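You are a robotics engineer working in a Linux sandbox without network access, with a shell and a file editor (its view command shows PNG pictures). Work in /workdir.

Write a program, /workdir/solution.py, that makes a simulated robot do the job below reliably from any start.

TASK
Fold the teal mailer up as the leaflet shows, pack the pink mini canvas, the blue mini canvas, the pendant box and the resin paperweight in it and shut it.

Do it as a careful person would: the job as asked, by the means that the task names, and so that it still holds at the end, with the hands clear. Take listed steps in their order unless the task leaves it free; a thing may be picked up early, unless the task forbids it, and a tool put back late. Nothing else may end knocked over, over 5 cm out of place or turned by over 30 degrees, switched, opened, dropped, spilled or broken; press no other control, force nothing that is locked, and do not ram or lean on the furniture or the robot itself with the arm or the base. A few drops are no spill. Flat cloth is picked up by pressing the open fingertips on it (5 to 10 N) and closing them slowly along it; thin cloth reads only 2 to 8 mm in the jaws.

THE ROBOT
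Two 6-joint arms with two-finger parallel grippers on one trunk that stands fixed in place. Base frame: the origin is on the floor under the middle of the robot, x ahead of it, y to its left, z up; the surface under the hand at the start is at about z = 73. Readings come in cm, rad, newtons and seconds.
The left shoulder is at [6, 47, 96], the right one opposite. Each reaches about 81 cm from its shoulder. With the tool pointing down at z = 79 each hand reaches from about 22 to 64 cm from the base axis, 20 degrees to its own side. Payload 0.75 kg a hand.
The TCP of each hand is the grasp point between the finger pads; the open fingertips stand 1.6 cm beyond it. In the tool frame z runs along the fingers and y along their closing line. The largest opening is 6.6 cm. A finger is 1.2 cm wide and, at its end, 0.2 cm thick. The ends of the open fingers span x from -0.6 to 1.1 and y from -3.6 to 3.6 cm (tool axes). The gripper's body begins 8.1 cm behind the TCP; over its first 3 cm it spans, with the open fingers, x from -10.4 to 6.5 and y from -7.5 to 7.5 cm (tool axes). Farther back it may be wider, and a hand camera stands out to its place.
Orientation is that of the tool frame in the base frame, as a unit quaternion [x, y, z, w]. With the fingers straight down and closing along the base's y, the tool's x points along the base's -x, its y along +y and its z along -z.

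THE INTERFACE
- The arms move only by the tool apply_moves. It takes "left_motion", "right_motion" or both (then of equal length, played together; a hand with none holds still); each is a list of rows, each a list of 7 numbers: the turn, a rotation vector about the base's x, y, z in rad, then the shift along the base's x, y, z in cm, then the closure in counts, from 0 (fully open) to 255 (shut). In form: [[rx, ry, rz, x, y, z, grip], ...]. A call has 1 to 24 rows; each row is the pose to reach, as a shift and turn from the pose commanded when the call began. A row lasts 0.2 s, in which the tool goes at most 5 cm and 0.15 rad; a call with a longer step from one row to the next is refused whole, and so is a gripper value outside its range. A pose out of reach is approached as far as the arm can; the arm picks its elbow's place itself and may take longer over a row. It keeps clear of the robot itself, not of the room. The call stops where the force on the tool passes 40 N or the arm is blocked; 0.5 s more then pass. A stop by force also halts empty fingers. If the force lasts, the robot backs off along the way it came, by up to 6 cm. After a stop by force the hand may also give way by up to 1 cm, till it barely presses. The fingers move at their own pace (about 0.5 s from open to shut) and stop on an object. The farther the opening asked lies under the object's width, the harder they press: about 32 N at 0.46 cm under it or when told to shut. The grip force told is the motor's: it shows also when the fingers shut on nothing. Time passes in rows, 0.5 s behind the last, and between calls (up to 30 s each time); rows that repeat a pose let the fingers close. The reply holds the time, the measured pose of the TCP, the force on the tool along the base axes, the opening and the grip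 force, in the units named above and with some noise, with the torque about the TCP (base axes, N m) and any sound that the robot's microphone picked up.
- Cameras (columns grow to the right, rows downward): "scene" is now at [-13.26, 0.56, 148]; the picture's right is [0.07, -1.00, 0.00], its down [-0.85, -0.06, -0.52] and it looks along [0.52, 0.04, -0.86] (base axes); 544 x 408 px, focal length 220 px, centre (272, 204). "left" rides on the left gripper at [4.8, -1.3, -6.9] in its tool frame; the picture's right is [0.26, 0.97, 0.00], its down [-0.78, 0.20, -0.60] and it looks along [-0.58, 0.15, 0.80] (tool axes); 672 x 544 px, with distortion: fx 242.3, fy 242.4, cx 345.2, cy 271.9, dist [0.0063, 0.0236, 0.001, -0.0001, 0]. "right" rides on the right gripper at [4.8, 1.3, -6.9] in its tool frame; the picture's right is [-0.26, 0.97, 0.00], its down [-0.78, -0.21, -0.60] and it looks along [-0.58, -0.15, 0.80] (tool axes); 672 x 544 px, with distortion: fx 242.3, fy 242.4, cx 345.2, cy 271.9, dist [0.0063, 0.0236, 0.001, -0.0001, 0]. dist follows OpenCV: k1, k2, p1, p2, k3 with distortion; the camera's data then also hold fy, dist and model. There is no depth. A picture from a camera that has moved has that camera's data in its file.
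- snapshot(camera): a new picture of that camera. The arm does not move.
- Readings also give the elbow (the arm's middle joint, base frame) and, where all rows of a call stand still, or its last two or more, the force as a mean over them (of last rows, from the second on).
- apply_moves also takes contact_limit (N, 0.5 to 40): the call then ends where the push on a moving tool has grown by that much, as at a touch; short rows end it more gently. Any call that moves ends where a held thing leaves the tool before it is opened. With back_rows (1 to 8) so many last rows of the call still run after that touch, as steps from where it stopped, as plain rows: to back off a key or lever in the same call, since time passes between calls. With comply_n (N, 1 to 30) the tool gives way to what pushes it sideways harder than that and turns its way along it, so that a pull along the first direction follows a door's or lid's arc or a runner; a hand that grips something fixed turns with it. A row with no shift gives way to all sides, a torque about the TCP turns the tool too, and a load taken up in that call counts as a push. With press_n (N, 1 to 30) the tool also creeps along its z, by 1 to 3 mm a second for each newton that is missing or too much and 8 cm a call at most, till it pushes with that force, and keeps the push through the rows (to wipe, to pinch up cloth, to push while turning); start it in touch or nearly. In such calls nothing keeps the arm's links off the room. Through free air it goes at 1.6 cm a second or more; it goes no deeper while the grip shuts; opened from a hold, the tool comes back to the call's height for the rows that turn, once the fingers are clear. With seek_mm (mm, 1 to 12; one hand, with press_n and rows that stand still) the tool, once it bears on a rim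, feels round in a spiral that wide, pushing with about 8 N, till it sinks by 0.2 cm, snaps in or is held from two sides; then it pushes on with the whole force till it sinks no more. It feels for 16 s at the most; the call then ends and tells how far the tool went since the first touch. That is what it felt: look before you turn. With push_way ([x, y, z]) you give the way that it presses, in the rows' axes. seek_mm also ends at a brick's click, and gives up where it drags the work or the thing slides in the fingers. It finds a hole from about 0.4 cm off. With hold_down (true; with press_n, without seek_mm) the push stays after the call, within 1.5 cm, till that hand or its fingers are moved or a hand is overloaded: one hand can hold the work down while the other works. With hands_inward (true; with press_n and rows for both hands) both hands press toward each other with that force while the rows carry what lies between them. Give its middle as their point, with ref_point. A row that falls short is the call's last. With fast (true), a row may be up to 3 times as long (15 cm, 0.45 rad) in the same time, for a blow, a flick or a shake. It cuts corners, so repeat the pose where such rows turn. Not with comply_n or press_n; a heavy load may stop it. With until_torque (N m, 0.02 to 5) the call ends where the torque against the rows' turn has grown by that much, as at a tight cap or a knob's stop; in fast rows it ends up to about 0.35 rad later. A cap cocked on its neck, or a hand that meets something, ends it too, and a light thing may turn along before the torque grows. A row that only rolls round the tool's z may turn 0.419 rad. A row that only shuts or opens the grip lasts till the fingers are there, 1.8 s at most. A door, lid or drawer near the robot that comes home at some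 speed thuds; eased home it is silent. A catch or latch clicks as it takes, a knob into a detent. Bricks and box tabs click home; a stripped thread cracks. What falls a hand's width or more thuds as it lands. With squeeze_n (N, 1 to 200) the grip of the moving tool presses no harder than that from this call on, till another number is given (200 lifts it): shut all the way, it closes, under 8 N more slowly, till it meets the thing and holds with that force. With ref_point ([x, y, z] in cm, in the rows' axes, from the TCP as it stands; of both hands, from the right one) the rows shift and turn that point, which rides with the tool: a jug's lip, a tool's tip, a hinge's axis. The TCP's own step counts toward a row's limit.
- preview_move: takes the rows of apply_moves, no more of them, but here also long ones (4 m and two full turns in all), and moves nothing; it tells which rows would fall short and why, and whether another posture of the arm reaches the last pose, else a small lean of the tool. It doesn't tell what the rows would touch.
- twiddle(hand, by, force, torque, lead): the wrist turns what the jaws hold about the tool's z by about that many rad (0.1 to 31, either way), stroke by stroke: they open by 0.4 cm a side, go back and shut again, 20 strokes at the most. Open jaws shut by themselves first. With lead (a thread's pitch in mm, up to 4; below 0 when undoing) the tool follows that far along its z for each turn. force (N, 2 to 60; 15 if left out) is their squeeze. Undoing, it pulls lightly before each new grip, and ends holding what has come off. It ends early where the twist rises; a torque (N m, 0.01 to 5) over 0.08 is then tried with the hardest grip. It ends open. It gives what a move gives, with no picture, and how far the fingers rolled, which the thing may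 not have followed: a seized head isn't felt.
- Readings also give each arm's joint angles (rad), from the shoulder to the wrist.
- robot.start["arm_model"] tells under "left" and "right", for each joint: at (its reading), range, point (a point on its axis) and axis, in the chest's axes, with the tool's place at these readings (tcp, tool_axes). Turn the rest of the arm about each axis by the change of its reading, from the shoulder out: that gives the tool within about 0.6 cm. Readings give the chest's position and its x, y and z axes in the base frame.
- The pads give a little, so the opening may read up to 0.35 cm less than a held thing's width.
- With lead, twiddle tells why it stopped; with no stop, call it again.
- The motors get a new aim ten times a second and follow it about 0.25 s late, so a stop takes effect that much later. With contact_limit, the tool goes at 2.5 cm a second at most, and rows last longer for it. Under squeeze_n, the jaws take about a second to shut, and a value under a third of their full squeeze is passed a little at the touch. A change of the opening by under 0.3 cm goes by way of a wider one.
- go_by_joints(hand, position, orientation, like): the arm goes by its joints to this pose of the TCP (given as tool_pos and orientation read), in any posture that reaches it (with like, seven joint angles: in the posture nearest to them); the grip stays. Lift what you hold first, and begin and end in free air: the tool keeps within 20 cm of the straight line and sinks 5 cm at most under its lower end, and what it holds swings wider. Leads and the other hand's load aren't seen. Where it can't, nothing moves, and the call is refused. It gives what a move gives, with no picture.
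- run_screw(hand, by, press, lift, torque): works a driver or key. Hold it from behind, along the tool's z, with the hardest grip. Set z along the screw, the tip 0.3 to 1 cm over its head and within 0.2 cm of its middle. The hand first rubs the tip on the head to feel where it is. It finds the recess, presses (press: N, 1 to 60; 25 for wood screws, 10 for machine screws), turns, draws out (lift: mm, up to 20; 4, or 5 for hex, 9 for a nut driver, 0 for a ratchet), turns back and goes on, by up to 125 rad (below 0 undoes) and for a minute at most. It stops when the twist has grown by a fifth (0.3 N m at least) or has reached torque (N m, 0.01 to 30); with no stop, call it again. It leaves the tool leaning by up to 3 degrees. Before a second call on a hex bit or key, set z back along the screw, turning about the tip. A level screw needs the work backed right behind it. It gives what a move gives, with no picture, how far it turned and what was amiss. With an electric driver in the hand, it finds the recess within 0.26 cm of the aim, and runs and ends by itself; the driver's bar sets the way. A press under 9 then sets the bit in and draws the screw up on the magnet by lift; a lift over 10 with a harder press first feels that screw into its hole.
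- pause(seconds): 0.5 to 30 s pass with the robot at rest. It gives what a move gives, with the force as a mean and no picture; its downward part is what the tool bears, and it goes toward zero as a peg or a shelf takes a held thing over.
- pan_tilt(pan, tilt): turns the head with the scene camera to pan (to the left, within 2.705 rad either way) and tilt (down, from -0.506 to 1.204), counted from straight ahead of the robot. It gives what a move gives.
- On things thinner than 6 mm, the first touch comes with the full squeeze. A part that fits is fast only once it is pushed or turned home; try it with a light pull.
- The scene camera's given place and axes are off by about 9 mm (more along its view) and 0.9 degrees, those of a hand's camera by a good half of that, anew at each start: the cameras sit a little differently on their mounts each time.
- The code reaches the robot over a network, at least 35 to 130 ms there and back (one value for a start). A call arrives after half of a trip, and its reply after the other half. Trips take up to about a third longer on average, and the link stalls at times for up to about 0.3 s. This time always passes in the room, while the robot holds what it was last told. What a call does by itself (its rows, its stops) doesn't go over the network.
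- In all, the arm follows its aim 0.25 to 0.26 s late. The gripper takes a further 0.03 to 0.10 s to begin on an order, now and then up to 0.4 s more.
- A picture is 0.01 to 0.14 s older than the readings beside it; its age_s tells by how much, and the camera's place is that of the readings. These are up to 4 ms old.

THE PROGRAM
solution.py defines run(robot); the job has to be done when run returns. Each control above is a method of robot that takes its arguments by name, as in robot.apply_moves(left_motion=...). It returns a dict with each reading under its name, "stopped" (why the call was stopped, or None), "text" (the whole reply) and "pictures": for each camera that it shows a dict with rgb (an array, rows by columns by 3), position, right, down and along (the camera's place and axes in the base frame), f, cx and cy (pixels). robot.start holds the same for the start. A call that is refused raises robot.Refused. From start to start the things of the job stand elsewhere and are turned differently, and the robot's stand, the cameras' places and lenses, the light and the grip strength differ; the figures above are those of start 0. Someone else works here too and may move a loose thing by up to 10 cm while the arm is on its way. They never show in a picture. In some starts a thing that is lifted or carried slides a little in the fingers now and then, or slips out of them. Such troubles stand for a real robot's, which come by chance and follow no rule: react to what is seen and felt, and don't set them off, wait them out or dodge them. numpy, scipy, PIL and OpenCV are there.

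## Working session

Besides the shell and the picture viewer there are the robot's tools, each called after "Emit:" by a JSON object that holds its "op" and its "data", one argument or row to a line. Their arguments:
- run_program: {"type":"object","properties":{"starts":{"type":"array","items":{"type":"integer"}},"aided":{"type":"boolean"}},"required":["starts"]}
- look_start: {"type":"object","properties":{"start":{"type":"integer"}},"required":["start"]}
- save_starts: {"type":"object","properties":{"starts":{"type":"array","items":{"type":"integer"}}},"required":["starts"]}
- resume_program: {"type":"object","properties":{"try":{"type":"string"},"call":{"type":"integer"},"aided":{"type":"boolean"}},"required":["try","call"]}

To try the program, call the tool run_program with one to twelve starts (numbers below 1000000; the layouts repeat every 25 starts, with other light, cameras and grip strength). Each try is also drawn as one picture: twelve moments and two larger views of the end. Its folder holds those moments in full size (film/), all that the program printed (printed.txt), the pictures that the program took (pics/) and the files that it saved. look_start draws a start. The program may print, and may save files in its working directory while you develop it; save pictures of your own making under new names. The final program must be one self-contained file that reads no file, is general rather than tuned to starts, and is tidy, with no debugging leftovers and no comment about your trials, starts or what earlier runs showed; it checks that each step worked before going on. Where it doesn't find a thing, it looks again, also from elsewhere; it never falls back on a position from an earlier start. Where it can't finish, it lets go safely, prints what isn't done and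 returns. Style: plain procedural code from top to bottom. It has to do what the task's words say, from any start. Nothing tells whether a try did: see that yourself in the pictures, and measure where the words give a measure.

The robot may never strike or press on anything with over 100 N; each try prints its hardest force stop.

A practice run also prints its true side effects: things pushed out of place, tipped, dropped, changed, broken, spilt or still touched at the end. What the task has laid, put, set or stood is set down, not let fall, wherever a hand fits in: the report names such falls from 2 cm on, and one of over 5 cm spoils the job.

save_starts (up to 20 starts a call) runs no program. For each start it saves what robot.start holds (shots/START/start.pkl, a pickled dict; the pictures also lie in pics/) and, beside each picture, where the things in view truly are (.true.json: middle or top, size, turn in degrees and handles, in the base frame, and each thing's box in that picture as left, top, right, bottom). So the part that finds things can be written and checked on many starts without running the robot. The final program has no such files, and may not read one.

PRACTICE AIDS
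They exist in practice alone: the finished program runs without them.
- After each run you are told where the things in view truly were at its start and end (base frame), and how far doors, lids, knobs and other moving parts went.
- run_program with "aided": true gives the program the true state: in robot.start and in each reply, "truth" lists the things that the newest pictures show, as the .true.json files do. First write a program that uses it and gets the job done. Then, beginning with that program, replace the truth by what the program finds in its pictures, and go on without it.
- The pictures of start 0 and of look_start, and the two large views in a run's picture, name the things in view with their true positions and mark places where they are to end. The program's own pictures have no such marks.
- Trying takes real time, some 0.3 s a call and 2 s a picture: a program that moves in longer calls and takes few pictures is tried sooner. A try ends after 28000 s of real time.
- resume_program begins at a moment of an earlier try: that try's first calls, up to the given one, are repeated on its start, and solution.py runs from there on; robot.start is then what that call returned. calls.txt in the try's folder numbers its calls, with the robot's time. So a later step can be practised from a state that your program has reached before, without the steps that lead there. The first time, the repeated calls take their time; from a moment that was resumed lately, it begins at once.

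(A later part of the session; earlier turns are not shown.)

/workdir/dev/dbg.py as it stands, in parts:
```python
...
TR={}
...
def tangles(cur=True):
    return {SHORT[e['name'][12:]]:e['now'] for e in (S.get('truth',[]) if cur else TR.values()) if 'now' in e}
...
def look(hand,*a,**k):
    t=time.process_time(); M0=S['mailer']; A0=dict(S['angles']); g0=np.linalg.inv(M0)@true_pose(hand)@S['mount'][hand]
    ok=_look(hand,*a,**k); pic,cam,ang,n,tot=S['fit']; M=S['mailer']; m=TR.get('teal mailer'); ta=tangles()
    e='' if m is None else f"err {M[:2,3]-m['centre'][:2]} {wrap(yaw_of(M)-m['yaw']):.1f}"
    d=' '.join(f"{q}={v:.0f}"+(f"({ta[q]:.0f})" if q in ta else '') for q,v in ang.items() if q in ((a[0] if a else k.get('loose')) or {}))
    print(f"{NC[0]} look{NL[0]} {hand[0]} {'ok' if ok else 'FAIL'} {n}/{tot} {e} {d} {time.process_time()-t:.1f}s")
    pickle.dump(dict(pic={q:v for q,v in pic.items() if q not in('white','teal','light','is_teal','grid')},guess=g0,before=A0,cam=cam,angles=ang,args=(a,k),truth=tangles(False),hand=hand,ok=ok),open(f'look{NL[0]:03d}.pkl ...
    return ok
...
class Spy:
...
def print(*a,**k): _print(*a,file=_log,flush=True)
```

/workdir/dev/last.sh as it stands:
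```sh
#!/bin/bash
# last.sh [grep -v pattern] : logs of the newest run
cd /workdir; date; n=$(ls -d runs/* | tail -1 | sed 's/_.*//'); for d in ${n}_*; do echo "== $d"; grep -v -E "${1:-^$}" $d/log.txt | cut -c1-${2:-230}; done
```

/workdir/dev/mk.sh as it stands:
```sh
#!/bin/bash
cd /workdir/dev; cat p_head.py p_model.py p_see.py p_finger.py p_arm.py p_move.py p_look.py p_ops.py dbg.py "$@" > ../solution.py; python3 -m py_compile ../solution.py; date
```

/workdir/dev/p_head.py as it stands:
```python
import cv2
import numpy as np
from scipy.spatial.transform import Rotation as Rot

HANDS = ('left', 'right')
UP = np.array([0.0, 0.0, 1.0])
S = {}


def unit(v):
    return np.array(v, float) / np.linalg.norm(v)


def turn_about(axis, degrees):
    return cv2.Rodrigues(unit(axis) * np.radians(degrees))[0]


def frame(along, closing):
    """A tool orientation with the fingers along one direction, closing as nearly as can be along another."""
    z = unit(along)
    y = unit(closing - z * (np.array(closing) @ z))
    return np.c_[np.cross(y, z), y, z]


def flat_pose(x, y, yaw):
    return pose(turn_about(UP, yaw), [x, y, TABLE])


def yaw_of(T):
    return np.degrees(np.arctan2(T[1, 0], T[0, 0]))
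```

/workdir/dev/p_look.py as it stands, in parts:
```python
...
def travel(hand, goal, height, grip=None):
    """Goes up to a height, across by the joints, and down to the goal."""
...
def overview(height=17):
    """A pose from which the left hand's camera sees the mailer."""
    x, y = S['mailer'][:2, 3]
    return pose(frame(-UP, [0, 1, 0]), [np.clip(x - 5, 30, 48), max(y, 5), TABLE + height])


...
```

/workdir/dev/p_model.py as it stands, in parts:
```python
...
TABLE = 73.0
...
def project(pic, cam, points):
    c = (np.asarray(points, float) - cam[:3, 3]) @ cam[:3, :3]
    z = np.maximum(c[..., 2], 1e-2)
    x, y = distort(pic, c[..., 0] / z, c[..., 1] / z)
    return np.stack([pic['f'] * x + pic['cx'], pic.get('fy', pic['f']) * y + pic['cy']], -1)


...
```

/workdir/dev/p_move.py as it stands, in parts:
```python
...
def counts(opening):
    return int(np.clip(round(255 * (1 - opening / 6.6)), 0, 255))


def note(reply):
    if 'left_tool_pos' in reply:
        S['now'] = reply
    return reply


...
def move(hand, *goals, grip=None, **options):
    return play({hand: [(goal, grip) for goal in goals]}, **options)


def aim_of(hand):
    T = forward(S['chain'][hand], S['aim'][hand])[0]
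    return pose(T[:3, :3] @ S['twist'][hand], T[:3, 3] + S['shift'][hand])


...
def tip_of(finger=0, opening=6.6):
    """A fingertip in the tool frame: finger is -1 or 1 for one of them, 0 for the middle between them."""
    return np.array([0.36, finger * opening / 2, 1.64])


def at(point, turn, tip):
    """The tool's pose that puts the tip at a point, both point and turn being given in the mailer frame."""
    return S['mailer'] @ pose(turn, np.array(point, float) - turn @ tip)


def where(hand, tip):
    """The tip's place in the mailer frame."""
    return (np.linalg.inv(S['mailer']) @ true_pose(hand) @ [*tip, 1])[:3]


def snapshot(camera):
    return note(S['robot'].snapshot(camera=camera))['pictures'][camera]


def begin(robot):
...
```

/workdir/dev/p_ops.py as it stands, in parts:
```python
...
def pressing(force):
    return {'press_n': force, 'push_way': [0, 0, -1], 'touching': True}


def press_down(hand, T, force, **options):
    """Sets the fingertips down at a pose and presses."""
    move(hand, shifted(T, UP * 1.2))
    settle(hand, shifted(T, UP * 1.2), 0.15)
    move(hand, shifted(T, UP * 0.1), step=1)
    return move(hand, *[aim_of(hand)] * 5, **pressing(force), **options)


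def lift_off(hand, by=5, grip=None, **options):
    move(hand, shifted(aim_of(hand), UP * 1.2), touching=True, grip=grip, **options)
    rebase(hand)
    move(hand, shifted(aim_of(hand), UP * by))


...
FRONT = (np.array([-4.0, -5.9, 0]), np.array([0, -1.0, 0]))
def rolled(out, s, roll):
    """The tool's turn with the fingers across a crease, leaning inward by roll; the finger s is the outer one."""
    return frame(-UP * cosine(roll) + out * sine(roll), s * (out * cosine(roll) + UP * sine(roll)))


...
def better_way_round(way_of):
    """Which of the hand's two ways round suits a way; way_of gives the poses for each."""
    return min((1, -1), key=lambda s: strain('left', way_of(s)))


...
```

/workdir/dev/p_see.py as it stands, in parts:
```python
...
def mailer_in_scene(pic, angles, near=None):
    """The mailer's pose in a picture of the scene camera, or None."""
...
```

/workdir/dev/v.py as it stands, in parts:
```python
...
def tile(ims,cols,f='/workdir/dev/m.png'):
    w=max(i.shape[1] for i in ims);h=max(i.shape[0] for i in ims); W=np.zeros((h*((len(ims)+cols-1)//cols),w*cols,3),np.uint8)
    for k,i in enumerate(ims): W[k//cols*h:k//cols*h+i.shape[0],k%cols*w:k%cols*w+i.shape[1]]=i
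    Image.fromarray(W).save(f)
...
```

Emit:
{"op": "run_program", "data": {
  "starts": [12,11],
  "aided": true
}}

```text
start 12: the program ran to its end; ended at 230 s after 137 calls; force stops 0; side effects: none; picture: runs/018_start12/film.png
truly, at the start (base frame, cm): teal mailer middle [50.0, 30.6, 73.1], turned 2.0 degrees; pink mini canvas middle [47.3, -5.0, 74.9], turned -96.0 degrees; teal mailer inside top [50.0, 31.0, 73.3], turned 2.0 degrees; blue mini canvas middle [46.3, -13.1, 74.9], turned -103.0 degrees; pendant box middle [58.1, -6.9, 75.0], turned -106.0 degrees; resin paperweight middle [57.2, -15.0, 75.0], turned -100.0 degrees; teal mailer left outer wall middle [37.2, 30.3, 73.1], turned to -0.0 degrees (shut 90.0, open 0.0); teal mailer left wall top middle [34.0, 30.2, 73.1], turned to 0.0 degrees (shut 90.0, open 0.0); teal mailer left front ear middle [38.1, 21.6, 73.1], turned to -0.0 degrees (shut 90.0, open 0.0); teal mailer left inner wall middle [30.8, 30.1, 73.1], turned to 0.0 degrees (shut 90.0, open 0.0); teal mailer left back ear middle [37.6, 39.0, 73.1], turned to 0.0 degrees (shut 90.0, open 0.0); teal mailer front wall middle [50.2, 21.9, 73.1], turned to 0.0 degrees (shut 90.0, open 0.0); teal mailer back wall middle [49.7, 39.4, 73.1], turned to -0.0 degrees (shut 90.0, open 0.0); teal mailer left lid wing middle [38.7, 47.9, 73.1], turned to 0.0 degrees (shut 90.0, open 0.0); teal mailer lid middle [49.5, 48.1, 73.1], turned to -0.0 degrees (shut 90.0, open 0.0); teal mailer right outer wall middle [62.7, 31.0, 73.1], turned to -0.0 degrees (shut 90.0, open 0.0)
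truly, at the end (base frame, cm): teal mailer middle [49.8, 32.6, 73.2], turned 2.0 degrees; pink mini canvas middle [47.3, -5.0, 74.9], turned -96.0 degrees; teal mailer inside top [49.8, 33.0, 73.3], turned 2.0 degrees; blue mini canvas middle [46.3, -13.1, 74.9], turned -103.0 degrees; pendant box middle [58.1, -6.9, 75.0], turned -106.0 degrees; resin paperweight middle [57.2, -15.0, 75.0], turned -100.0 degrees; teal mailer front wall middle [50.2, 23.8, 73.2], turned to 0.3 degrees (shut 90.0, open 0.0); teal mailer right front ear middle [62.2, 24.4, 73.2], turned to 0.3 degrees (shut 90.0, open 0.0); teal mailer right outer wall middle [62.5, 33.1, 73.2], turned to 0.1 degrees (shut 90.0, open 0.0); teal mailer right wall top middle [65.8, 33.3, 73.2], turned to -0.0 degrees (shut 90.0, open 0.0); teal mailer left front ear middle [38.1, 23.4, 73.2], turned to 0.6 degrees (shut 90.0, open 0.0); teal mailer right inner wall middle [68.9, 33.4, 73.2], turned to 0.0 degrees (shut 90.0, open 0.0); teal mailer back wall middle [49.4, 41.4, 73.2], turned to -0.0 degrees (shut 90.0, open 0.0); teal mailer right back ear middle [61.5, 41.8, 73.2], turned to 0.2 degrees (shut 90.0, open 0.0); teal mailer left outer wall middle [37.0, 32.0, 73.2], turned to 0.0 degrees (shut 90.0, open 0.0); teal mailer left wall top middle [33.8, 31.9, 73.2], turned to -0.0 degrees (shut 90.0, open 0.0)
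truly, parts that move: teal mailer left outer wall turns from 90 (shut) to 0 (open) degrees: -0 at the start, -0 to 0.2 on the way, 0 at the end; teal mailer left wall top turns from 90 (shut) to 0 (open) degrees: 0 at the start, 0 to 0 on the way, -0 at the end; teal mailer left front ear turns from 90 (shut) to 0 (open) degrees: -0 at the start, -0 to 0.6 on the way, 0.6 at the end; teal mailer left inner wall turns from 90 (shut) to 0 (open) degrees: 0 at the start, 0 to 0 on the way, 0 at the end; teal mailer left back ear turns from 90 (shut) to 0 (open) degrees: 0 at the start, 0 to 0 on the way, 0 at the end; teal mailer front wall turns from 90 (shut) to 0 (open) degrees: 0 at the start, -0.1 to 14.9 on the way, 0.3 at the end; teal mailer back wall turns from 90 (shut) to 0 (open) degrees: -0 at the start, -0.1 to -0 on the way, -0 at the end; teal mailer left lid wing turns from 90 (shut) to 0 (open) degrees: 0 at the start, 0 to 0 on the way, 0 at the end

start 11: the program ran to its end; ended at 251 s after 152 calls; force stops 0; side effects: none; picture: runs/018_start11/film.png
truly, at the start (base frame, cm): teal mailer middle [41.8, 14.4, 73.1], turned -1.0 degrees; pink mini canvas middle [46.4, -20.9, 74.9], turned 169.0 degrees; teal mailer inside top [41.8, 14.8, 73.3], turned -1.0 degrees; blue mini canvas middle [38.4, -19.3, 74.9], turned 162.0 degrees; pendant box middle [43.6, -31.5, 75.0], turned 159.0 degrees; resin paperweight middle [35.5, -29.9, 75.0], turned 165.0 degrees; order board middle [41.0, -25.7, 73.5], turned 165.0 degrees; teal mailer left front ear middle [29.6, 5.9, 73.1], turned to -0.0 degrees (shut 90.0, open 0.0); teal mailer front wall middle [41.7, 5.6, 73.1], turned to 0.0 degrees (shut 90.0, open 0.0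); teal mailer left outer wall middle [29.1, 14.5, 73.1], turned to -0.0 degrees (shut 90.0, open 0.0); teal mailer left wall top middle [25.9, 14.6, 73.1], turned to 0.0 degrees (shut 90.0, open 0.0); teal mailer left inner wall middle [22.7, 14.6, 73.1], turned to 0.0 degrees (shut 90.0, open 0.0); teal mailer right front ear middle [53.8, 5.6, 73.1], turned to -0.0 degrees (shut 90.0, open 0.0); teal mailer left back ear middle [29.8, 23.2, 73.1], turned to 0.0 degrees (shut 90.0, open 0.0); teal mailer back wall middle [41.9, 23.2, 73.1], turned to -0.0 degrees (shut 90.0, open 0.0); teal mailer right outer wall middle [54.6, 14.3, 73.1], turned to -0.0 degrees (shut 90.0, open 0.0)
truly, at the end (base frame, cm): teal mailer middle [43.0, 13.5, 73.2], turned 3.0 degrees; pink mini canvas middle [46.4, -20.9, 74.9], turned 169.0 degrees; teal mailer inside top [43.0, 13.9, 73.3], turned 3.0 degrees; blue mini canvas middle [38.4, -19.3, 74.9], turned 162.0 degrees; pendant box middle [43.6, -31.5, 75.0], turned 159.0 degrees; resin paperweight middle [35.5, -29.9, 75.0], turned 165.0 degrees; teal mailer front wall middle [43.4, 4.7, 73.2], turned to 0.1 degrees (shut 90.0, open 0.0); teal mailer right front ear middle [55.5, 5.4, 73.2], turned to 0.2 degrees (shut 90.0, open 0.0); teal mailer right outer wall middle [55.7, 14.1, 73.2], turned to 0.0 degrees (shut 90.0, open 0.0); teal mailer right wall top middle [58.9, 14.3, 73.2], turned to -0.0 degrees (shut 90.0, open 0.0); teal mailer left front ear middle [31.3, 4.2, 73.2], turned to 0.5 degrees (shut 90.0, open 0.0); teal mailer right inner wall middle [62.1, 14.5, 73.2], turned to -0.0 degrees (shut 90.0, open 0.0); teal mailer back wall middle [42.5, 22.3, 73.2], turned to -0.0 degrees (shut 90.0, open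 0.0); teal mailer left outer wall middle [30.2, 12.8, 73.2], turned to 0.0 degrees (shut 90.0, open 0.0); teal mailer right back ear middle [54.6, 22.8, 73.2], turned to 0.0 degrees (shut 90.0, open 0.0); teal mailer left wall top middle [27.0, 12.7, 73.2], turned to -0.0 degrees (shut 90.0, open 0.0)
truly, parts that move: teal mailer left front ear turns from 90 (shut) to 0 (open) degrees: -0 at the start, -0 to 0.5 on the way, 0.5 at the end; teal mailer front wall turns from 90 (shut) to 0 (open) degrees: 0 at the start, -0.5 to 1.4 on the way, 0.1 at the end; teal mailer left outer wall turns from 90 (shut) to 0 (open) degrees: -0 at the start, -0 to 0.3 on the way, 0 at the end; teal mailer left wall top turns from 90 (shut) to 0 (open) degrees: 0 at the start, -0.1 to 0 on the way, -0 at the end; teal mailer left inner wall turns from 90 (shut) to 0 (open) degrees: 0 at the start, 0 to 0 on the way, 0 at the end; teal mailer right front ear turns from 90 (shut) to 0 (open) degrees: -0 at the start, -0 to 0.2 on the way, 0.2 at the end; teal mailer left back ear turns from 90 (shut) to 0 (open) degrees: 0 at the start, 0 to 0 on the way, 0 at the end; teal mailer back wall turns from 90 (shut) to 0 (open) degrees: -0 at the start, -0.2 to 0.1 on the way, -0 at the end
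```

```bash
/workdir/dev/last.sh 'look|STOP stop'
```

```text
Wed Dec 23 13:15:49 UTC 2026
== runs/018_start11
## p19 q12 b-2.5 g0.3 t0.04 led0 push0: --  a=1 w 6.2 5.0  A[-5.8  0.3] B[-12.4   0.1] > A[-6.7  0.3] B[-11.6   1.4] F[-18.  18.  23.] [ 6. -4. 21.] d[ 0.6 -0.6]
## p12 q12 b-2.5 g0.3 t0.04 led0 push0: --  a=0 w 6.1 5.0  A[-5.5  0.3] B[-12.1   0.1] > A[-6.1  0.3] B[-11.    1.2] F[-10.  10.  16.] [ 8. -5. 15.] d[-0.1 -0.1]
## p12 q8 b-2.5 g0.3 t0.04 led0 push0: --  a=0 w 6.0 5.1  A[-5.7  0.3] B[-12.3   0.2] > A[-6.5  0.3] B[-11.5   1.4] F[ 13. -16.  16.] [11. -8. 16.] d[ 0.2 -0.4]
## p12 q8 b-3.5 g0.3 t0.04 led0 push0: --  a=0 w 5.6 5.0  A[-5.3  0.3] B[-11.9  -0.1] > A[-6.3  0.2] B[-11.2   1.2] F[ 12. -12.  16.] [ 8. -8. 18.] d[-0.3  0.5]
## p8 q8 b-2.5 g0.3 t0.04 led0 push0: --  a=0 w 5.6 5.1 STOP A[-5.6  0.3] B[-12.1   0.1] > A[-6.4  0.9] B[-11.5   1.1] F[-10.  11.  14.] [-19.  21.   4.] d[ 0.4 -0.4]
## p8 q8 b-3.5 g0.3 t0.04 led0 push0: --  a=0 w 6.3 5.1  A[-5.2  0.3] B[-11.8  -0.1] > A[-5.9  0.2] B[-10.9   1.2] F[-18.  20.  15.] [ 11. -10.  13.] d[ 0.1 -0.2]
## p12 q10 b-3.5 g0.3 t0.04 led1 push0: --  a=0 w 5.5 5.0  A[-5.7  0.3] B[-12.2  -0. ] > A[-7.   0.2] B[-11.9   1.4] F[  9. -10.  12.] [ 9. -8. 16.] d[0.  0.1]
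## p12 q10 b-3.5 g0.3 t0.1 led0 push0: --  a=0 w 5.2 5.0  A[-5.9  1.6] B[-12.5   1.5] > A[-7.   0.3] B[-11.9   1.2] F[ 9. -9.  2.] [ 6. -7. 10.] d[ 0.1 -0.2]
## p12 q10 b-5 g0.3 t0.04 led0 push0: --  a=0 w 5.2 5.1  A[-6.   1.7] B[-12.6   1.4] > A[-7.1  0.2] B[-12.1   1.2] F[  9. -12.   2.] [ 10. -10.  15.] d[0.3 0.1]
## p12 q8 b-3 g0.3 t0.04 led0 push1.0: --  a=0 w 5.3 5.0  A[-6.1  7. ] B[-12.7   6.9] > A[-6.3  0.3] B[-11.2   1.2] F[ 0. -0.  5.] [ 19. -19.  -5.] d[0. 0.]
## p8 q6 b-3 g0.3 t0.04 led0 push1.0: --  a=0 w 5.1 5.1  A[-5.8  7. ] B[-12.4   6.8] > A[-6.2  3.1] B[-11.2   3.9] F[ 13. -14.   1.] [ 19. -20.  -5.] d[0. 0.]
## p8 q4 b-3 g0.3 t0.04 led0 push1.0: --  a=0 w 5.0 5.0  A[-5.4  8.3] B[-12.    8.1] > A[-2.8  7.1] B[-7.8  6.8] F[ 23. -26.  -1.] [ 17. -18.  -2.] d[0. 0.]
## p15 q8 b-3 g0.3 t0.04 led0 push1.0: --  a=0 w 5.1 5.1  A[-5.6  6.2] B[-12.2   6. ] > A[-5.9  0.3] B[-10.9   1.1] F[ 5. -5.  2.] [ 19. -19.  -5.] d[0.1 0.1]
== runs/018_start12
## p19 q12 b-2.5 g0.3 t0.04 led0 push0: --  a=0 w 6.4 5.8  A[-5.3  0.2] B[-11.9  -0.1] > A[-5.6  0.3] B[-11.3   1.4] F[-17.   8.  24.] [ 4.  1. 20.] d[ 0.1 -0.2]
## p12 q12 b-2.5 g0.3 t0.04 led0 push0: OK  a=15 w 6.4 6.3  A[-5.3  0.2] B[-11.8  -0.1] > A[-5.3  0.3] B[-11.5   1.4] F[-8.  4. 18.] [ 5.  0. 18.] d[0. 0.]
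## p12 q8 b-2.5 g0.3 t0.04 led0 push0: --  a=0 w 6.3 5.0  A[-5.5  0.2] B[-12.1  -0.1] > A[-6.2  0.3] B[-11.1   1.3] F[-16.   9.  17.] [ 6. -0. 12.] d[ 0.3 -0.4]
## p12 q8 b-3.5 g0.3 t0.04 led0 push0: --  a=0 w 6.1 5.0  A[-5.2  0.2] B[-11.8  -0.1] > A[-5.8  0.3] B[-10.8   1.3] F[-18.   9.  21.] [-1.  2. 14.] d[ 0.1 -0.1]
## p8 q8 b-2.5 g0.3 t0.04 led0 push0: --  a=0 w 6.2 5.3  A[-5.4  0.2] B[-12.  -0.] > A[-5.7  0.3] B[-10.9   1.3] F[-11.   6.  13.] [ 8. -1. 14.] d[ 0.2 -0.1]
## p8 q8 b-3.5 g0.3 t0.04 led0 push0: --  a=0 w 5.3 5.1  A[-5.4  0.3] B[-12.   -0.1] > A[-6.4  0.3] B[-11.4   1.3] F[-9.  6. 14.] [10. -3. 12.] d[0. 0.]
## p12 q10 b-3.5 g0.3 t0.04 led1 push0: --  a=0 w 6.0 5.4  A[-5.5  0.2] B[-12.1  -0.2] > A[-6.2  0.3] B[-11.5   1.4] F[-22.  11.  18.] [ 6. -0. 14.] d[-0.1  0.1]
## p12 q10 b-3.5 g0.3 t0.1 led0 push0: --  a=0 w 4.9 5.0  A[-5.5  0.4] B[-12.1   0. ] > A[-7.   0.1] B[-11.9   1.1] F[-15.   9.  18.] [ 5. -4. 16.] d[0.  0.6]
## p12 q10 b-5 g0.3 t0.04 led0 push0: --  a=0 w 5.1 5.0  A[-5.4  0.5] B[-12.   0.] > A[-6.7  0.1] B[-11.6   1.1] F[ 4. -2. 17.] [ 6. -5. 18.] d[-0.3  0.7]
## p12 q8 b-3 g0.3 t0.04 led0 push1.0: OK  a=14 w 5.7 5.7  A[-5.8  0.2] B[-12.4  -0.1] > A[-5.8  0.2] B[-11.4   1.3] F[ 8. -8. 18.] [ 5. -3. 16.] d[0.  0.4]
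## p8 q6 b-3 g0.3 t0.04 led0 push1.0: --  a=0 w 5.9 5.0  A[-5.7  0.2] B[-12.3  -0.1] > A[-5.8  0.3] B[-10.7   1.3] F[  7. -10.  15.] [-1. -1.  6.] d[-0.1  0.3]
## p8 q4 b-3 g0.3 t0.04 led0 push1.0: --  a=0 w 5.8 5.1  A[-5.7  0.2] B[-12.3  -0.1] > A[-5.8  0.3] B[-10.7   1.3] F[10. -9. 14.] [ 0.  1. 13.] d[-0.1  0.3]
## p15 q8 b-3 g0.3 t0.04 led0 push1.0: --  a=0 w 6.0 5.1  A[-5.7  0.2] B[-12.2  -0.1] > A[-5.7  0.3] B[-10.7   1.3] F[ 4. -6. 21.] [ 1.  1. 17.] d[-0.2  0.4]
```

Emit:
{"op": "resume_program", "data": {
  "try": "017_start20",
  "call": 86,
  "aided": true
}}

```text
start 20: the program ran to its end; ended at 330 s after 129 calls; force stops 1, the hardest at 40 N; side effects: none; picture: runs/019_start20/film.png
truly, at the start (base frame, cm): teal mailer middle [26.7, 26.3, 73.1], turned -113.0 degrees; pink mini canvas middle [50.8, -12.8, 74.9], turned 160.0 degrees; teal mailer inside top [27.0, 26.1, 73.3], turned -113.0 degrees; blue mini canvas middle [43.1, -9.9, 74.9], turned 153.0 degrees; pendant box middle [46.3, -22.8, 75.0], turned 150.0 degrees; resin paperweight middle [38.6, -20.0, 75.0], turned 156.0 degrees; teal mailer back wall middle [34.7, 22.8, 73.1], turned to -0.0 degrees (shut 90.0, open 0.0); teal mailer lid middle [42.7, 19.4, 73.1], turned to -0.0 degrees (shut 90.0, open 0.0); teal mailer right back ear middle [29.8, 11.7, 73.1], turned to 0.0 degrees (shut 90.0, open 0.0); teal mailer right lid wing middle [38.5, 9.4, 73.1], turned to 0.0 degrees (shut 90.0, open 0.0); teal mailer left back ear middle [39.4, 34.0, 73.1], turned to 0.0 degrees (shut 90.0, open 0.0); teal mailer left lid wing middle [47.1, 29.3, 73.1], turned to 0.0 degrees (shut 90.0, open 0.0); teal mailer tuck flap middle [50.3, 16.1, 73.1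], turned to -0.0 degrees (shut 90.0, open 0.0); teal mailer right outer wall middle [21.6, 14.6, 73.1], turned to -0.0 degrees (shut 90.0, open 0.0); teal mailer right wall top middle [20.3, 11.6, 73.1], turned to 0.0 degrees (shut 90.0, open 0.0); teal mailer left outer wall middle [31.7, 38.0, 73.1], turned to -0.0 degrees (shut 90.0, open 0.0)
truly, at the end (base frame, cm): teal mailer middle [39.9, 39.2, 73.2], turned -175.0 degrees; pink mini canvas middle [50.8, -12.8, 74.9], turned 160.0 degrees; teal mailer inside top [39.9, 38.8, 73.3], turned -175.0 degrees; blue mini canvas middle [43.1, -9.9, 74.9], turned 153.0 degrees; pendant box middle [46.3, -22.8, 75.0], turned 150.0 degrees; resin paperweight middle [38.6, -20.0, 75.0], turned 156.0 degrees; teal mailer front wall middle [39.1, 47.9, 73.2], turned to 0.2 degrees (shut 90.0, open 0.0); teal mailer left front ear middle [51.2, 48.9, 73.2], turned to 0.3 degrees (shut 90.0, open 0.0); teal mailer left outer wall middle [52.6, 40.3, 73.2], turned to 0.0 degrees (shut 90.0, open 0.0); teal mailer left wall top middle [55.8, 40.6, 73.2], turned to 0.0 degrees (shut 90.0, open 0.0); teal mailer right front ear middle [27.0, 46.8, 73.2], turned to 0.7 degrees (shut 90.0, open 0.0); teal mailer left inner wall middle [58.9, 40.8, 73.2], turned to -0.0 degrees (shut 90.0, open 0.0); teal mailer back wall middle [40.6, 30.4, 73.2], turned to -0.0 degrees (shut 90.0, open 0.0); teal mailer left back ear middle [52.7, 31.6, 73.2], turned to 0.2 degrees (shut 90.0, open 0.0); teal mailer right outer wall middle [27.2, 38.1, 73.2], turned to 0.2 degrees (shut 90.0, open 0.0); teal mailer right wall top middle [23.9, 37.8, 73.2], turned to -0.0 degrees (shut 90.0, open 0.0)
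truly, parts that move: teal mailer back wall turns from 90 (shut) to 0 (open) degrees: -0 at the start, -0.1 to 0.1 on the way, -0 at the end; teal mailer lid turns from 90 (shut) to 0 (open) degrees: -0 at the start, -0 to -0 on the way, 0 at the end; teal mailer right back ear turns from 90 (shut) to 0 (open) degrees: 0 at the start, 0 to 0.4 on the way, 0.4 at the end; teal mailer right lid wing turns from 90 (shut) to 0 (open) degrees: 0 at the start, 0 to 0.1 on the way, 0.1 at the end; teal mailer left back ear turns from 90 (shut) to 0 (open) degrees: 0 at the start, 0 to 0.3 on the way, 0.2 at the end; teal mailer left lid wing turns from 90 (shut) to 0 (open) degrees: 0 at the start, 0 to 0.1 on the way, 0.1 at the end; teal mailer tuck flap turns from 90 (shut) to 0 (open) degrees: -0 at the start, -0 to -0 on the way, 0 at the end; teal mailer right outer wall turns from 90 (shut) to 0 (open) degrees: -0 at the start, -0 to 0.3 on the way, 0.2 at the end
```

```bash
/workdir/dev/last.sh 'look|STOP stop'
```

```text
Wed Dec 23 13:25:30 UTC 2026
== runs/019_start20
## p19 q12 b-2.5 g0.3 t0.04 led0 push0: OK  a=14 w 6.2 6.1  A[-5.4  0.2] B[-12.   -0.1] > A[-5.5  0.4] B[-11.5   1.5] F[-18.  -2.  27.] [-16.  -0.  21.] d[0.1 0.1]
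## p12 q12 b-2.5 g0.3 t0.04 led0 push0: --  a=0 w 6.3 5.6  A[-5.2  0.2] B[-11.8  -0.1] > A[-5.7  0.4] B[-11.1   1.5] F[-9. -2. 16.] [-6. -2. 10.] d[0. 0.]
## p12 q8 b-2.5 g0.3 t0.04 led0 push0: --  a=0 w 6.1 5.4  A[-5.4  0.2] B[-11.9  -0.1] > A[-5.8  0.4] B[-11.    1.3] F[-0. -1. 19.] [-6. -2. 12.] d[-0.1  0.1]
## p12 q8 b-3.5 g0.3 t0.04 led0 push0: OK  a=14 w 5.5 5.5  A[-5.4  0.3] B[-12.   -0.1] > A[-6.1  0.4] B[-11.5   1.5] F[-0.  1. 15.] [-8.  2. 17.] d[-0.1 -0.3]
## p8 q8 b-2.5 g0.3 t0.04 led0 push0: --  a=0 w 6.2 5.2  A[-5.3  0.3] B[-11.9  -0. ] > A[-6.   0.4] B[-11.1   1.4] F[-7. -2. 13.] [-3. -2. 10.] d[0.1 0.2]
## p8 q8 b-3.5 g0.3 t0.04 led0 push0: --  a=0 w 5.1 4.9  A[-5.5  0.4] B[-12.1  -0. ] > A[-6.7  0.4] B[-11.5   1.3] F[-11.  -3.  13.] [-10.   2.  12.] d[ 0.1 -0.5]
## p12 q10 b-3.5 g0.3 t0.04 led1 push0: --  a=0 w 5.2 4.9  A[-5.3  0.3] B[-11.9  -0.1] > A[-6.2  0.4] B[-11.1   1.3] F[-13.  -3.  15.] [-12.   1.  22.] d[ 0.4 -0.6]
## p12 q10 b-3.5 g0.3 t0.1 led0 push0: --  a=0 w 5.1 4.9  A[-5.4  0.4] B[-12.   -0.1] > A[-6.7  0.4] B[-11.6   1.3] F[-8. -1. 18.] [-11.   5.  14.] d[-0.1 -0.7]
## p12 q10 b-5 g0.3 t0.04 led0 push0: --  a=0 w 5.1 4.9  A[-5.4  0.5] B[-12.   -0.1] > A[-6.7  0.4] B[-11.5   1.4] F[-12.  -2.  18.] [-14.   3.  18.] d[ 0.1 -0.7]
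## p12 q8 b-3 g0.3 t0.04 led0 push1.0: OK  a=14 w 6.0 6.0  A[-5.5  0.3] B[-12.1  -0. ] > A[-5.4  0.4] B[-11.3   1.5] F[-3.  8. 19.] [-8.  5. 14.] d[-0.1 -0.4]
## p8 q6 b-3 g0.3 t0.04 led0 push1.0: --  a=0 w 6.3 5.1  A[-5.2  0.3] B[-11.8  -0. ] > A[-5.3  0.4] B[-10.3   1.4] F[-2.  5. 17.] [ 2. -0. 12.] d[-0.2 -0.4]
## p8 q4 b-3 g0.3 t0.04 led0 push1.0: --  a=0 w 5.5 5.0  A[-5.3  0.3] B[-11.9  -0.1] > A[-5.6  0.4] B[-10.4   1.3] F[-11.   5.  13.] [-12.   3.  13.] d[ 0.  -0.9]
## p15 q8 b-3 g0.3 t0.04 led0 push1.0: OK  a=15 w 6.2 6.1  A[-5.4  0.2] B[-11.9  -0.1] > A[-5.2  0.4] B[-11.2   1.5] F[-14.   7.  20.] [-12.   6.  18.] d[ 0.1 -0.3]
```

```bash
cd /workdir
cd dev; cat > f5.py <<'E'
def keep(tag):
    p=snapshot('left'); uv=project(p,S['mount']['left'],np.array([tip_of(0)]))[0].astype(int)
    from PIL import Image
    Image.fromarray(p['rgb']).save(f'k{S["n"]}_{tag}.png')
def trial(x,depth,press,sq,bias,gap_,turn,pics=False,top=11,limit=5.0):
    h='left'; crease,out=np.array([x,-5.9,0.]),FRONT[1]; spot=crease-out*(6.6-depth-gap_)
    s=better_way_round(lambda s:[at(spot+UP*4,rolled(out,s,r),tip_of(-s)) for r in (0,45,-45)])
    travel(h,at(spot+UP*2.0,rolled(out,s,bias),tip_of(-s)),TABLE+4,grip=0)
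    look(h,wide=2); S['n']=S.get('n',0)+1
    M0=TR['teal mailer']['centre']
    press_down(h,at(spot+UP*0.2,rolled(out,s,bias),tip_of(-s)),press)
    a0=where(h,tip_of(-s)); b0=where(h,tip_of(s))
    if pics: keep('a')
    ok=move(h,aim_of(h),aim_of(h),grip=counts(limit),squeeze_n=sq,led=False,**pressing(press))
    if pics: keep('b')
    w1=S['now']['left_grip_width']; tip=tip_of(-s,w1); pivot=(np.linalg.inv(S['mailer'])@aim_of(h)@[*tip,1])[:3]; mid=''
    if pics:
        for r in (1,4):
            move(h,at(pivot,rolled(out,s,r),tip),turn=turn,led=False,**pressing(press)); keep('c%d'%r); w=S['now']['left_grip_width']
            mid+=f"[w{w:.2f} a{tangles().get('front',-99):.1f} B{where(h,tip_of(s,w))[2]:.2f}]"
    ok&=move(h,at(pivot,rolled(out,s,top),tip),turn=turn,**pressing(press))
    w2=S['now']['left_grip_width']; a=tangles().get('front',-99); a2=where(h,tip_of(-s,w2)); b2=where(h,tip_of(s,w2))
    lift_off(h,1.0,grip=0,squeeze_n=200)
    M1=TR['teal mailer']['centre']; S['mailer'][:2,3]+=np.array(M1[:2])-M0[:2]
    print(f"## x{x} p{press} q{sq} b{bias} g{gap_} t{turn}: {'OK ' if a>5 else '-- '} a={a:.0f} w {w1:.1f} {w2:.1f} {'' if ok else 'STOP'} A{a0[1:].round(1)} B{b0[1:].round(1)} {mid}> A{a2[1:].round(1)} B{b2[1:].round(1)} d{(np.array(M1[:2])-M0[:2]).round(1)}")
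def run(robot):
    begin(Spy(robot)); note(robot.start); S['mailer']=mailer_in_scene(robot.start['pictures']['scene'],{})
    travel('left',overview(),95); look('left',wide=3)
    trial(5,5.72,15,10,-3,.3,.04,True)
    trial(5,5.72,15,10,-3,.3,.14)
    trial(0,4.72,15,10,-3,.5,.14,True,limit=4)
    trial(0,4.72,15,10,-3,.5,.14,limit=4)
    trial(5,5.72,19,14,-3,.3,.14)
E
./mk.sh f5.py
```

```text
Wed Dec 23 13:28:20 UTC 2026
```

Emit:
{"op": "run_program", "data": {
  "starts": [12,3,14],
  "aided": true
}}

```text
start 12: the program ran to its end; ended at 92 s after 63 calls; force stops 0; side effects: none; picture: runs/020_start12/film.png
truly, at the start (base frame, cm): teal mailer middle [50.0, 30.6, 73.1], turned 2.0 degrees; pink mini canvas middle [47.3, -5.0, 74.9], turned -96.0 degrees; teal mailer inside top [50.0, 31.0, 73.3], turned 2.0 degrees; blue mini canvas middle [46.3, -13.1, 74.9], turned -103.0 degrees; pendant box middle [58.1, -6.9, 75.0], turned -106.0 degrees; resin paperweight middle [57.2, -15.0, 75.0], turned -100.0 degrees; teal mailer left outer wall middle [37.2, 30.3, 73.1], turned to -0.0 degrees (shut 90.0, open 0.0); teal mailer left wall top middle [34.0, 30.2, 73.1], turned to 0.0 degrees (shut 90.0, open 0.0); teal mailer left front ear middle [38.1, 21.6, 73.1], turned to -0.0 degrees (shut 90.0, open 0.0); teal mailer left inner wall middle [30.8, 30.1, 73.1], turned to 0.0 degrees (shut 90.0, open 0.0); teal mailer left back ear middle [37.6, 39.0, 73.1], turned to 0.0 degrees (shut 90.0, open 0.0); teal mailer front wall middle [50.2, 21.9, 73.1], turned to 0.0 degrees (shut 90.0, open 0.0); teal mailer back wall middle [49.7, 39.4, 73.1], turned to -0.0 degrees (shut 90.0, open 0.0); teal mailer left lid wing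 middle [38.7, 47.9, 73.1], turned to 0.0 degrees (shut 90.0, open 0.0); teal mailer lid middle [49.5, 48.1, 73.1], turned to -0.0 degrees (shut 90.0, open 0.0); teal mailer right outer wall middle [62.7, 31.0, 73.1], turned to -0.0 degrees (shut 90.0, open 0.0)
truly, at the end (base frame, cm): teal mailer middle [50.6, 30.4, 73.2], turned 2.0 degrees; pink mini canvas middle [47.3, -5.0, 74.9], turned -96.0 degrees; teal mailer inside top [50.5, 30.8, 73.3], turned 2.0 degrees; blue mini canvas middle [46.3, -13.1, 74.9], turned -103.0 degrees; pendant box middle [58.1, -6.9, 75.0], turned -106.0 degrees; resin paperweight middle [57.2, -15.0, 75.0], turned -100.0 degrees; teal mailer front wall middle [50.9, 21.7, 73.3], turned to 3.1 degrees (shut 90.0, open 0.0); teal mailer right front ear middle [63.0, 22.3, 73.3], turned to 0.0 degrees (shut 90.0, open 0.0); teal mailer right outer wall middle [63.3, 31.0, 73.2], turned to 0.1 degrees (shut 90.0, open 0.0); teal mailer right wall top middle [66.5, 31.1, 73.2], turned to -0.0 degrees (shut 90.0, open 0.0); teal mailer right inner wall middle [69.7, 31.2, 73.2], turned to -0.0 degrees (shut 90.0, open 0.0); teal mailer left front ear middle [38.8, 21.3, 73.3], turned to 0.3 degrees (shut 90.0, open 0.0); teal mailer back wall middle [50.2, 39.3, 73.2], turned to -0.0 degrees (shut 90.0, open 0.0); teal mailer right back ear middle [62.3, 39.6, 73.2], turned to 0.3 degrees (shut 90.0, open 0.0); teal mailer left outer wall middle [37.8, 29.9, 73.2], turned to 0.0 degrees (shut 90.0, open 0.0); teal mailer left wall top middle [34.6, 29.8, 73.2], turned to -0.0 degrees (shut 90.0, open 0.0)
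truly, parts that move: teal mailer left outer wall turns from 90 (shut) to 0 (open) degrees: -0 at the start, -0 to 0.3 on the way, 0 at the end; teal mailer left wall top turns from 90 (shut) to 0 (open) degrees: 0 at the start, -0.1 to 0 on the way, -0 at the end; teal mailer left front ear turns from 90 (shut) to 0 (open) degrees: -0 at the start, -0 to 0.3 on the way, 0.3 at the end; teal mailer left inner wall turns from 90 (shut) to 0 (open) degrees: 0 at the start, 0 to 0 on the way, 0 at the end; teal mailer left back ear turns from 90 (shut) to 0 (open) degrees: 0 at the start, 0 to 0.3 on the way, 0.3 at the end; teal mailer front wall turns from 90 (shut) to 0 (open) degrees: 0 at the start, 0 to 8.5 on the way, 3.1 at the end; teal mailer back wall turns from 90 (shut) to 0 (open) degrees: -0 at the start, -0.1 to -0 on the way, -0 at the end; teal mailer left lid wing turns from 90 (shut) to 0 (open) degrees: 0 at the start, 0 to 0 on the way, 0 at the end

start 3: the program ran to its end; ended at 84 s after 63 calls; force stops 0; side effects: none; picture: runs/020_start3/film.png
truly, at the start (base frame, cm): teal mailer middle [48.0, 30.6, 73.1], turned -29.0 degrees; pink mini canvas middle [45.8, -11.8, 74.9], turned -33.0 degrees; teal mailer inside top [48.2, 30.9, 73.3], turned -29.0 degrees; blue mini canvas middle [52.6, -16.4, 74.9], turned -40.0 degrees; pendant box middle [52.4, -3.1, 75.0], turned -43.0 degrees; resin paperweight middle [59.2, -7.7, 75.0], turned -37.0 degrees; order board middle [52.6, -9.5, 73.5], turned -37.0 degrees; teal mailer left front ear middle [33.2, 28.8, 73.1], turned to -0.0 degrees (shut 90.0, open 0.0); teal mailer front wall middle [43.7, 22.9, 73.1], turned to 0.0 degrees (shut 90.0, open 0.0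); teal mailer left outer wall middle [36.8, 36.7, 73.1], turned to -0.0 degrees (shut 90.0, open 0.0); teal mailer left wall top middle [34.0, 38.3, 73.1], turned to -0.0 degrees (shut 90.0, open 0.0); teal mailer left inner wall middle [31.2, 39.8, 73.1], turned to 0.0 degrees (shut 90.0, open 0.0); teal mailer right front ear middle [54.4, 17.1, 73.1], turned to -0.0 degrees (shut 90.0, open 0.0); teal mailer left back ear middle [41.5, 44.0, 73.1], turned to 0.0 degrees (shut 90.0, open 0.0); teal mailer back wall middle [52.2, 38.3, 73.1], turned to -0.0 degrees (shut 90.0, open 0.0); teal mailer right outer wall middle [59.1, 24.4, 73.1], turned to -0.0 degrees (shut 90.0, open 0.0)
truly, at the end (base frame, cm): teal mailer middle [47.5, 31.7, 73.2], turned -29.0 degrees; pink mini canvas middle [45.8, -11.8, 74.9], turned -33.0 degrees; teal mailer inside top [47.7, 32.0, 73.3], turned -29.0 degrees; blue mini canvas middle [52.6, -16.4, 74.9], turned -40.0 degrees; pendant box middle [52.4, -3.1, 75.0], turned -43.0 degrees; resin paperweight middle [59.2, -7.7, 75.0], turned -37.0 degrees; teal mailer front wall middle [43.3, 24.0, 73.2], turned to 1.9 degrees (shut 90.0, open 0.0); teal mailer right front ear middle [53.9, 18.2, 73.2], turned to 0.1 degrees (shut 90.0, open 0.0); teal mailer right outer wall middle [58.7, 25.5, 73.2], turned to 0.0 degrees (shut 90.0, open 0.0); teal mailer right wall top middle [61.5, 23.9, 73.2], turned to -0.0 degrees (shut 90.0, open 0.0); teal mailer right inner wall middle [64.3, 22.4, 73.2], turned to -0.0 degrees (shut 90.0, open 0.0); teal mailer left front ear middle [32.8, 30.0, 73.2], turned to 0.0 degrees (shut 90.0, open 0.0); teal mailer back wall middle [51.8, 39.4, 73.2], turned to -0.0 degrees (shut 90.0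, open 0.0); teal mailer right back ear middle [62.3, 33.4, 73.2], turned to 0.0 degrees (shut 90.0, open 0.0); teal mailer left outer wall middle [36.4, 37.9, 73.2], turned to 0.1 degrees (shut 90.0, open 0.0); teal mailer left wall top middle [33.6, 39.4, 73.2], turned to -0.1 degrees (shut 90.0, open 0.0)
truly, parts that move: teal mailer left front ear turns from 90 (shut) to 0 (open) degrees: -0 at the start, -0 to -0 on the way, 0 at the end; teal mailer front wall turns from 90 (shut) to 0 (open) degrees: 0 at the start, 0 to 17.1 on the way, 1.9 at the end; teal mailer left outer wall turns from 90 (shut) to 0 (open) degrees: -0 at the start, -0 to 0.4 on the way, 0.1 at the end; teal mailer left wall top turns from 90 (shut) to 0 (open) degrees: -0 at the start, -0.1 to -0 on the way, -0.1 at the end; teal mailer left inner wall turns from 90 (shut) to 0 (open) degrees: 0 at the start, 0 to 0 on the way, -0 at the end; teal mailer right front ear turns from 90 (shut) to 0 (open) degrees: -0 at the start, -0 to 0.1 on the way, 0.1 at the end; teal mailer left back ear turns from 90 (shut) to 0 (open) degrees: 0 at the start, 0 to 0.2 on the way, 0.2 at the end; teal mailer back wall turns from 90 (shut) to 0 (open) degrees: -0 at the start, -0.1 to -0 on the way, -0 at the end

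start 14: the program ran to its end; ended at 79 s after 62 calls; force stops 0; side effects: none; picture: runs/020_start14/film.png
truly, at the start (base frame, cm): teal mailer middle [38.6, 31.0, 73.1], turned -27.0 degrees; pink mini canvas middle [28.1, -7.0, 74.9], turned -15.0 degrees; teal mailer inside top [38.8, 31.3, 73.3], turned -27.0 degrees; blue mini canvas middle [36.0, -9.1, 74.9], turned -22.0 degrees; pendant box middle [31.6, 3.4, 75.0], turned -25.0 degrees; resin paperweight middle [39.5, 1.3, 75.0], turned -19.0 degrees; order board middle [33.8, -2.6, 73.5], turned -19.0 degrees; teal mailer left outer wall middle [27.3, 36.8, 73.1], turned to -0.0 degrees (shut 90.0, open 0.0); teal mailer back wall middle [42.6, 38.8, 73.1], turned to -0.0 degrees (shut 90.0, open 0.0); teal mailer front wall middle [34.6, 23.2, 73.1], turned to 0.0 degrees (shut 90.0, open 0.0); teal mailer left wall top middle [24.4, 38.3, 73.1], turned to -0.0 degrees (shut 90.0, open 0.0); teal mailer left back ear middle [31.8, 44.2, 73.1], turned to 0.0 degrees (shut 90.0, open 0.0); teal mailer left front ear middle [23.9, 28.8, 73.1], turned to -0.0 degrees (shut 90.0, open 0.0); teal mailer left inner wall middle [21.6, 39.7, 73.1], turned to 0.0 degrees (shut 90.0, open 0.0); teal mailer right outer wall middle [50.0, 25.2, 73.1], turned to -0.0 degrees (shut 90.0, open 0.0); teal mailer lid middle [46.6, 46.5, 73.1], turned to -0.0 degrees (shut 90.0, open 0.0)
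truly, at the end (base frame, cm): teal mailer middle [41.7, 33.1, 73.2], turned -21.0 degrees; pink mini canvas middle [28.1, -7.0, 74.9], turned -15.0 degrees; teal mailer inside top [41.8, 33.5, 73.3], turned -21.0 degrees; blue mini canvas middle [36.0, -9.1, 74.9], turned -22.0 degrees; pendant box middle [31.6, 3.4, 75.0], turned -25.0 degrees; resin paperweight middle [39.5, 1.3, 75.0], turned -19.0 degrees; teal mailer front wall middle [38.5, 24.9, 73.2], turned to 0.2 degrees (shut 90.0, open 0.0); teal mailer right front ear middle [49.9, 20.7, 73.2], turned to 0.2 degrees (shut 90.0, open 0.0); teal mailer right outer wall middle [53.6, 28.5, 73.2], turned to 0.3 degrees (shut 90.0, open 0.0); teal mailer right wall top middle [56.6, 27.4, 73.2], turned to -0.0 degrees (shut 90.0, open 0.0); teal mailer right inner wall middle [59.6, 26.2, 73.2], turned to -0.0 degrees (shut 90.0, open 0.0); teal mailer left front ear middle [27.3, 29.3, 73.2], turned to 0.3 degrees (shut 90.0, open 0.0); teal mailer back wall middle [44.8, 41.3, 73.2], turned to -0.1 degrees (shut 90.0, open 0.0); teal mailer right back ear middle [56.1, 36.9, 73.2], turned to 0.3 degrees (shut 90.0, open 0.0); teal mailer left outer wall middle [29.8, 37.7, 73.2], turned to 0.0 degrees (shut 90.0, open 0.0); teal mailer left wall top middle [26.8, 38.8, 73.2], turned to -0.0 degrees (shut 90.0, open 0.0)
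truly, parts that move: teal mailer left outer wall turns from 90 (shut) to 0 (open) degrees: -0 at the start, -0 to 0.3 on the way, 0 at the end; teal mailer back wall turns from 90 (shut) to 0 (open) degrees: -0 at the start, -0.1 to 0.1 on the way, -0.1 at the end; teal mailer front wall turns from 90 (shut) to 0 (open) degrees: 0 at the start, -0.4 to 7.4 on the way, 0.2 at the end; teal mailer left wall top turns from 90 (shut) to 0 (open) degrees: -0 at the start, -0 to -0 on the way, -0 at the end; teal mailer left back ear turns from 90 (shut) to 0 (open) degrees: 0 at the start, 0 to 0.3 on the way, 0.3 at the end; teal mailer left front ear turns from 90 (shut) to 0 (open) degrees: -0 at the start, -0 to 0.3 on the way, 0.3 at the end; teal mailer left inner wall turns from 90 (shut) to 0 (open) degrees: 0 at the start, 0 to 0 on the way, -0 at the end; teal mailer right outer wall turns from 90 (shut) to 0 (open) degrees: -0 at the start, -0 to 0.4 on the way, 0.3 at the end
```

```bash
/workdir/dev/last.sh 'look|STOP stop' 260; cd /workdir/dev; python3 - <<'E'
from v import *
ims=[]
for s in (12,3,14):
  for n in (1,):
    for t in ('a','b','c1','c4'):
        im=np.array(Image.open(f'/workdir/runs/020_start{s}/k{n}_{t}.png')); ims.append(im[170:370,200:560])
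tile(ims,4)
E
```

```text
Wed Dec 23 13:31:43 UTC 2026
== runs/020_start12
## x5 p15 q10 b-3 g0.3 t0.04: --  a=0 w 6.3 5.2  A[-5.4  0.2] B[-12.   -0.1] [w6.27 a4.1 B0.31][w6.27 a7.8 B0.72]> A[-6.   0.3] B[-11.1   1.4] d[ 0.2 -0.1]
## x5 p15 q10 b-3 g0.3 t0.14: --  a=0 w 5.9 5.0  A[-5.3  0.2] B[-11.9  -0.1] > A[-6.4  0.3] B[-11.2   1.4] d[0.  0.1]
## x0 p15 q10 b-3 g0.5 t0.14: --  a=0 w 6.0 4.3  A[-4.7  0.1] B[-11.3  -0.2] [w6.01 a4.5 B0.20][w6.01 a8.5 B0.53]> A[-5.8  0.3] B[-9.9  1.2] d[ 0.2 -0.2]
## x0 p15 q10 b-3 g0.5 t0.14: --  a=2 w 5.9 5.2  A[-4.6  0.1] B[-11.2  -0.2] > A[-5.4  0.3] B[-10.5   1.4] d[0. 0.]
## x5 p19 q14 b-3 g0.3 t0.14: --  a=3 w 6.3 5.5  A[-5.4  0.1] B[-12.   -0.2] > A[-6.3  0.3] B[-11.6   1.5] d[ 0.4 -0.1]
== runs/020_start14
## x5 p15 q10 b-3 g0.3 t0.04: --  a=0 w 5.4 5.0  A[-5.3  0.2] B[-11.9  -0.1] [w5.38 a3.7 B0.24][w5.38 a6.6 B0.50]> A[-6.3  0.1] B[-11.2   1.1] d[0.7 0.4]
## x5 p15 q10 b-3 g0.3 t0.14: --  a=-0 w 5.4 5.0  A[-5.3  0.3] B[-11.9  -0.1] > A[-6.5  0.2] B[-11.4   1.1] d[0.6 0.3]
## x0 p15 q10 b-3 g0.5 t0.14: --  a=-0 w 5.2 4.0  A[-4.5  0.2] B[-11.1  -0.1] [w5.12 a3.9 B0.17][w5.12 a7.4 B0.46]> A[-6.   0.2] B[-9.9  1. ] d[0.8 0.6]
## x0 p15 q10 b-3 g0.5 t0.14: --  a=0 w 5.7 4.1  A[-4.6  0.1] B[-11.1  -0.2] > A[-5.9  0.1] B[-9.9  0.9] d[0.5 0.4]
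## x5 p19 q14 b-3 g0.3 t0.14: --  a=0 w 5.4 5.0  A[-5.4  0.2] B[-12.   -0.1] > A[-6.4  0.1] B[-11.2   1.1] d[0.5 0.4]
== runs/020_start3
## x5 p15 q10 b-3 g0.3 t0.04: OK  a=14 w 6.0 6.0  A[-5.4  0.3] B[-12.  -0.] [w6.05 a3.7 B0.43][w6.03 a6.9 B0.80]> A[-5.5  0.6] B[-11.4   1.7] d[-0.3  0.1]
## x5 p15 q10 b-3 g0.3 t0.14: --  a=0 w 5.2 4.9  A[-5.5  0.3] B[-12.1   0. ] > A[-6.4  0.7] B[-11.2   1.6] d[0.1 0.5]
## x0 p15 q10 b-3 g0.5 t0.14: OK  a=16 w 5.5 5.3  A[-4.7  0.2] B[-11.2  -0.1] [w5.38 a4.1 B0.27][w5.36 a8.1 B0.67]> A[-5.4  0.5] B[-10.6   1.5] d[0.  0.3]
## x0 p15 q10 b-3 g0.5 t0.14: OK  a=17 w 5.8 5.8  A[-4.6  0.2] B[-11.2  -0.1] > A[-4.8  0.5] B[-10.4   1.6] d[-0.1  0. ]
## x5 p19 q14 b-3 g0.3 t0.14: OK  a=16 w 5.8 5.6  A[-5.5  0.3] B[-12.1  -0. ] > A[-6.1  0.6] B[-11.5   1.7] d[-0.2  0.2]
```

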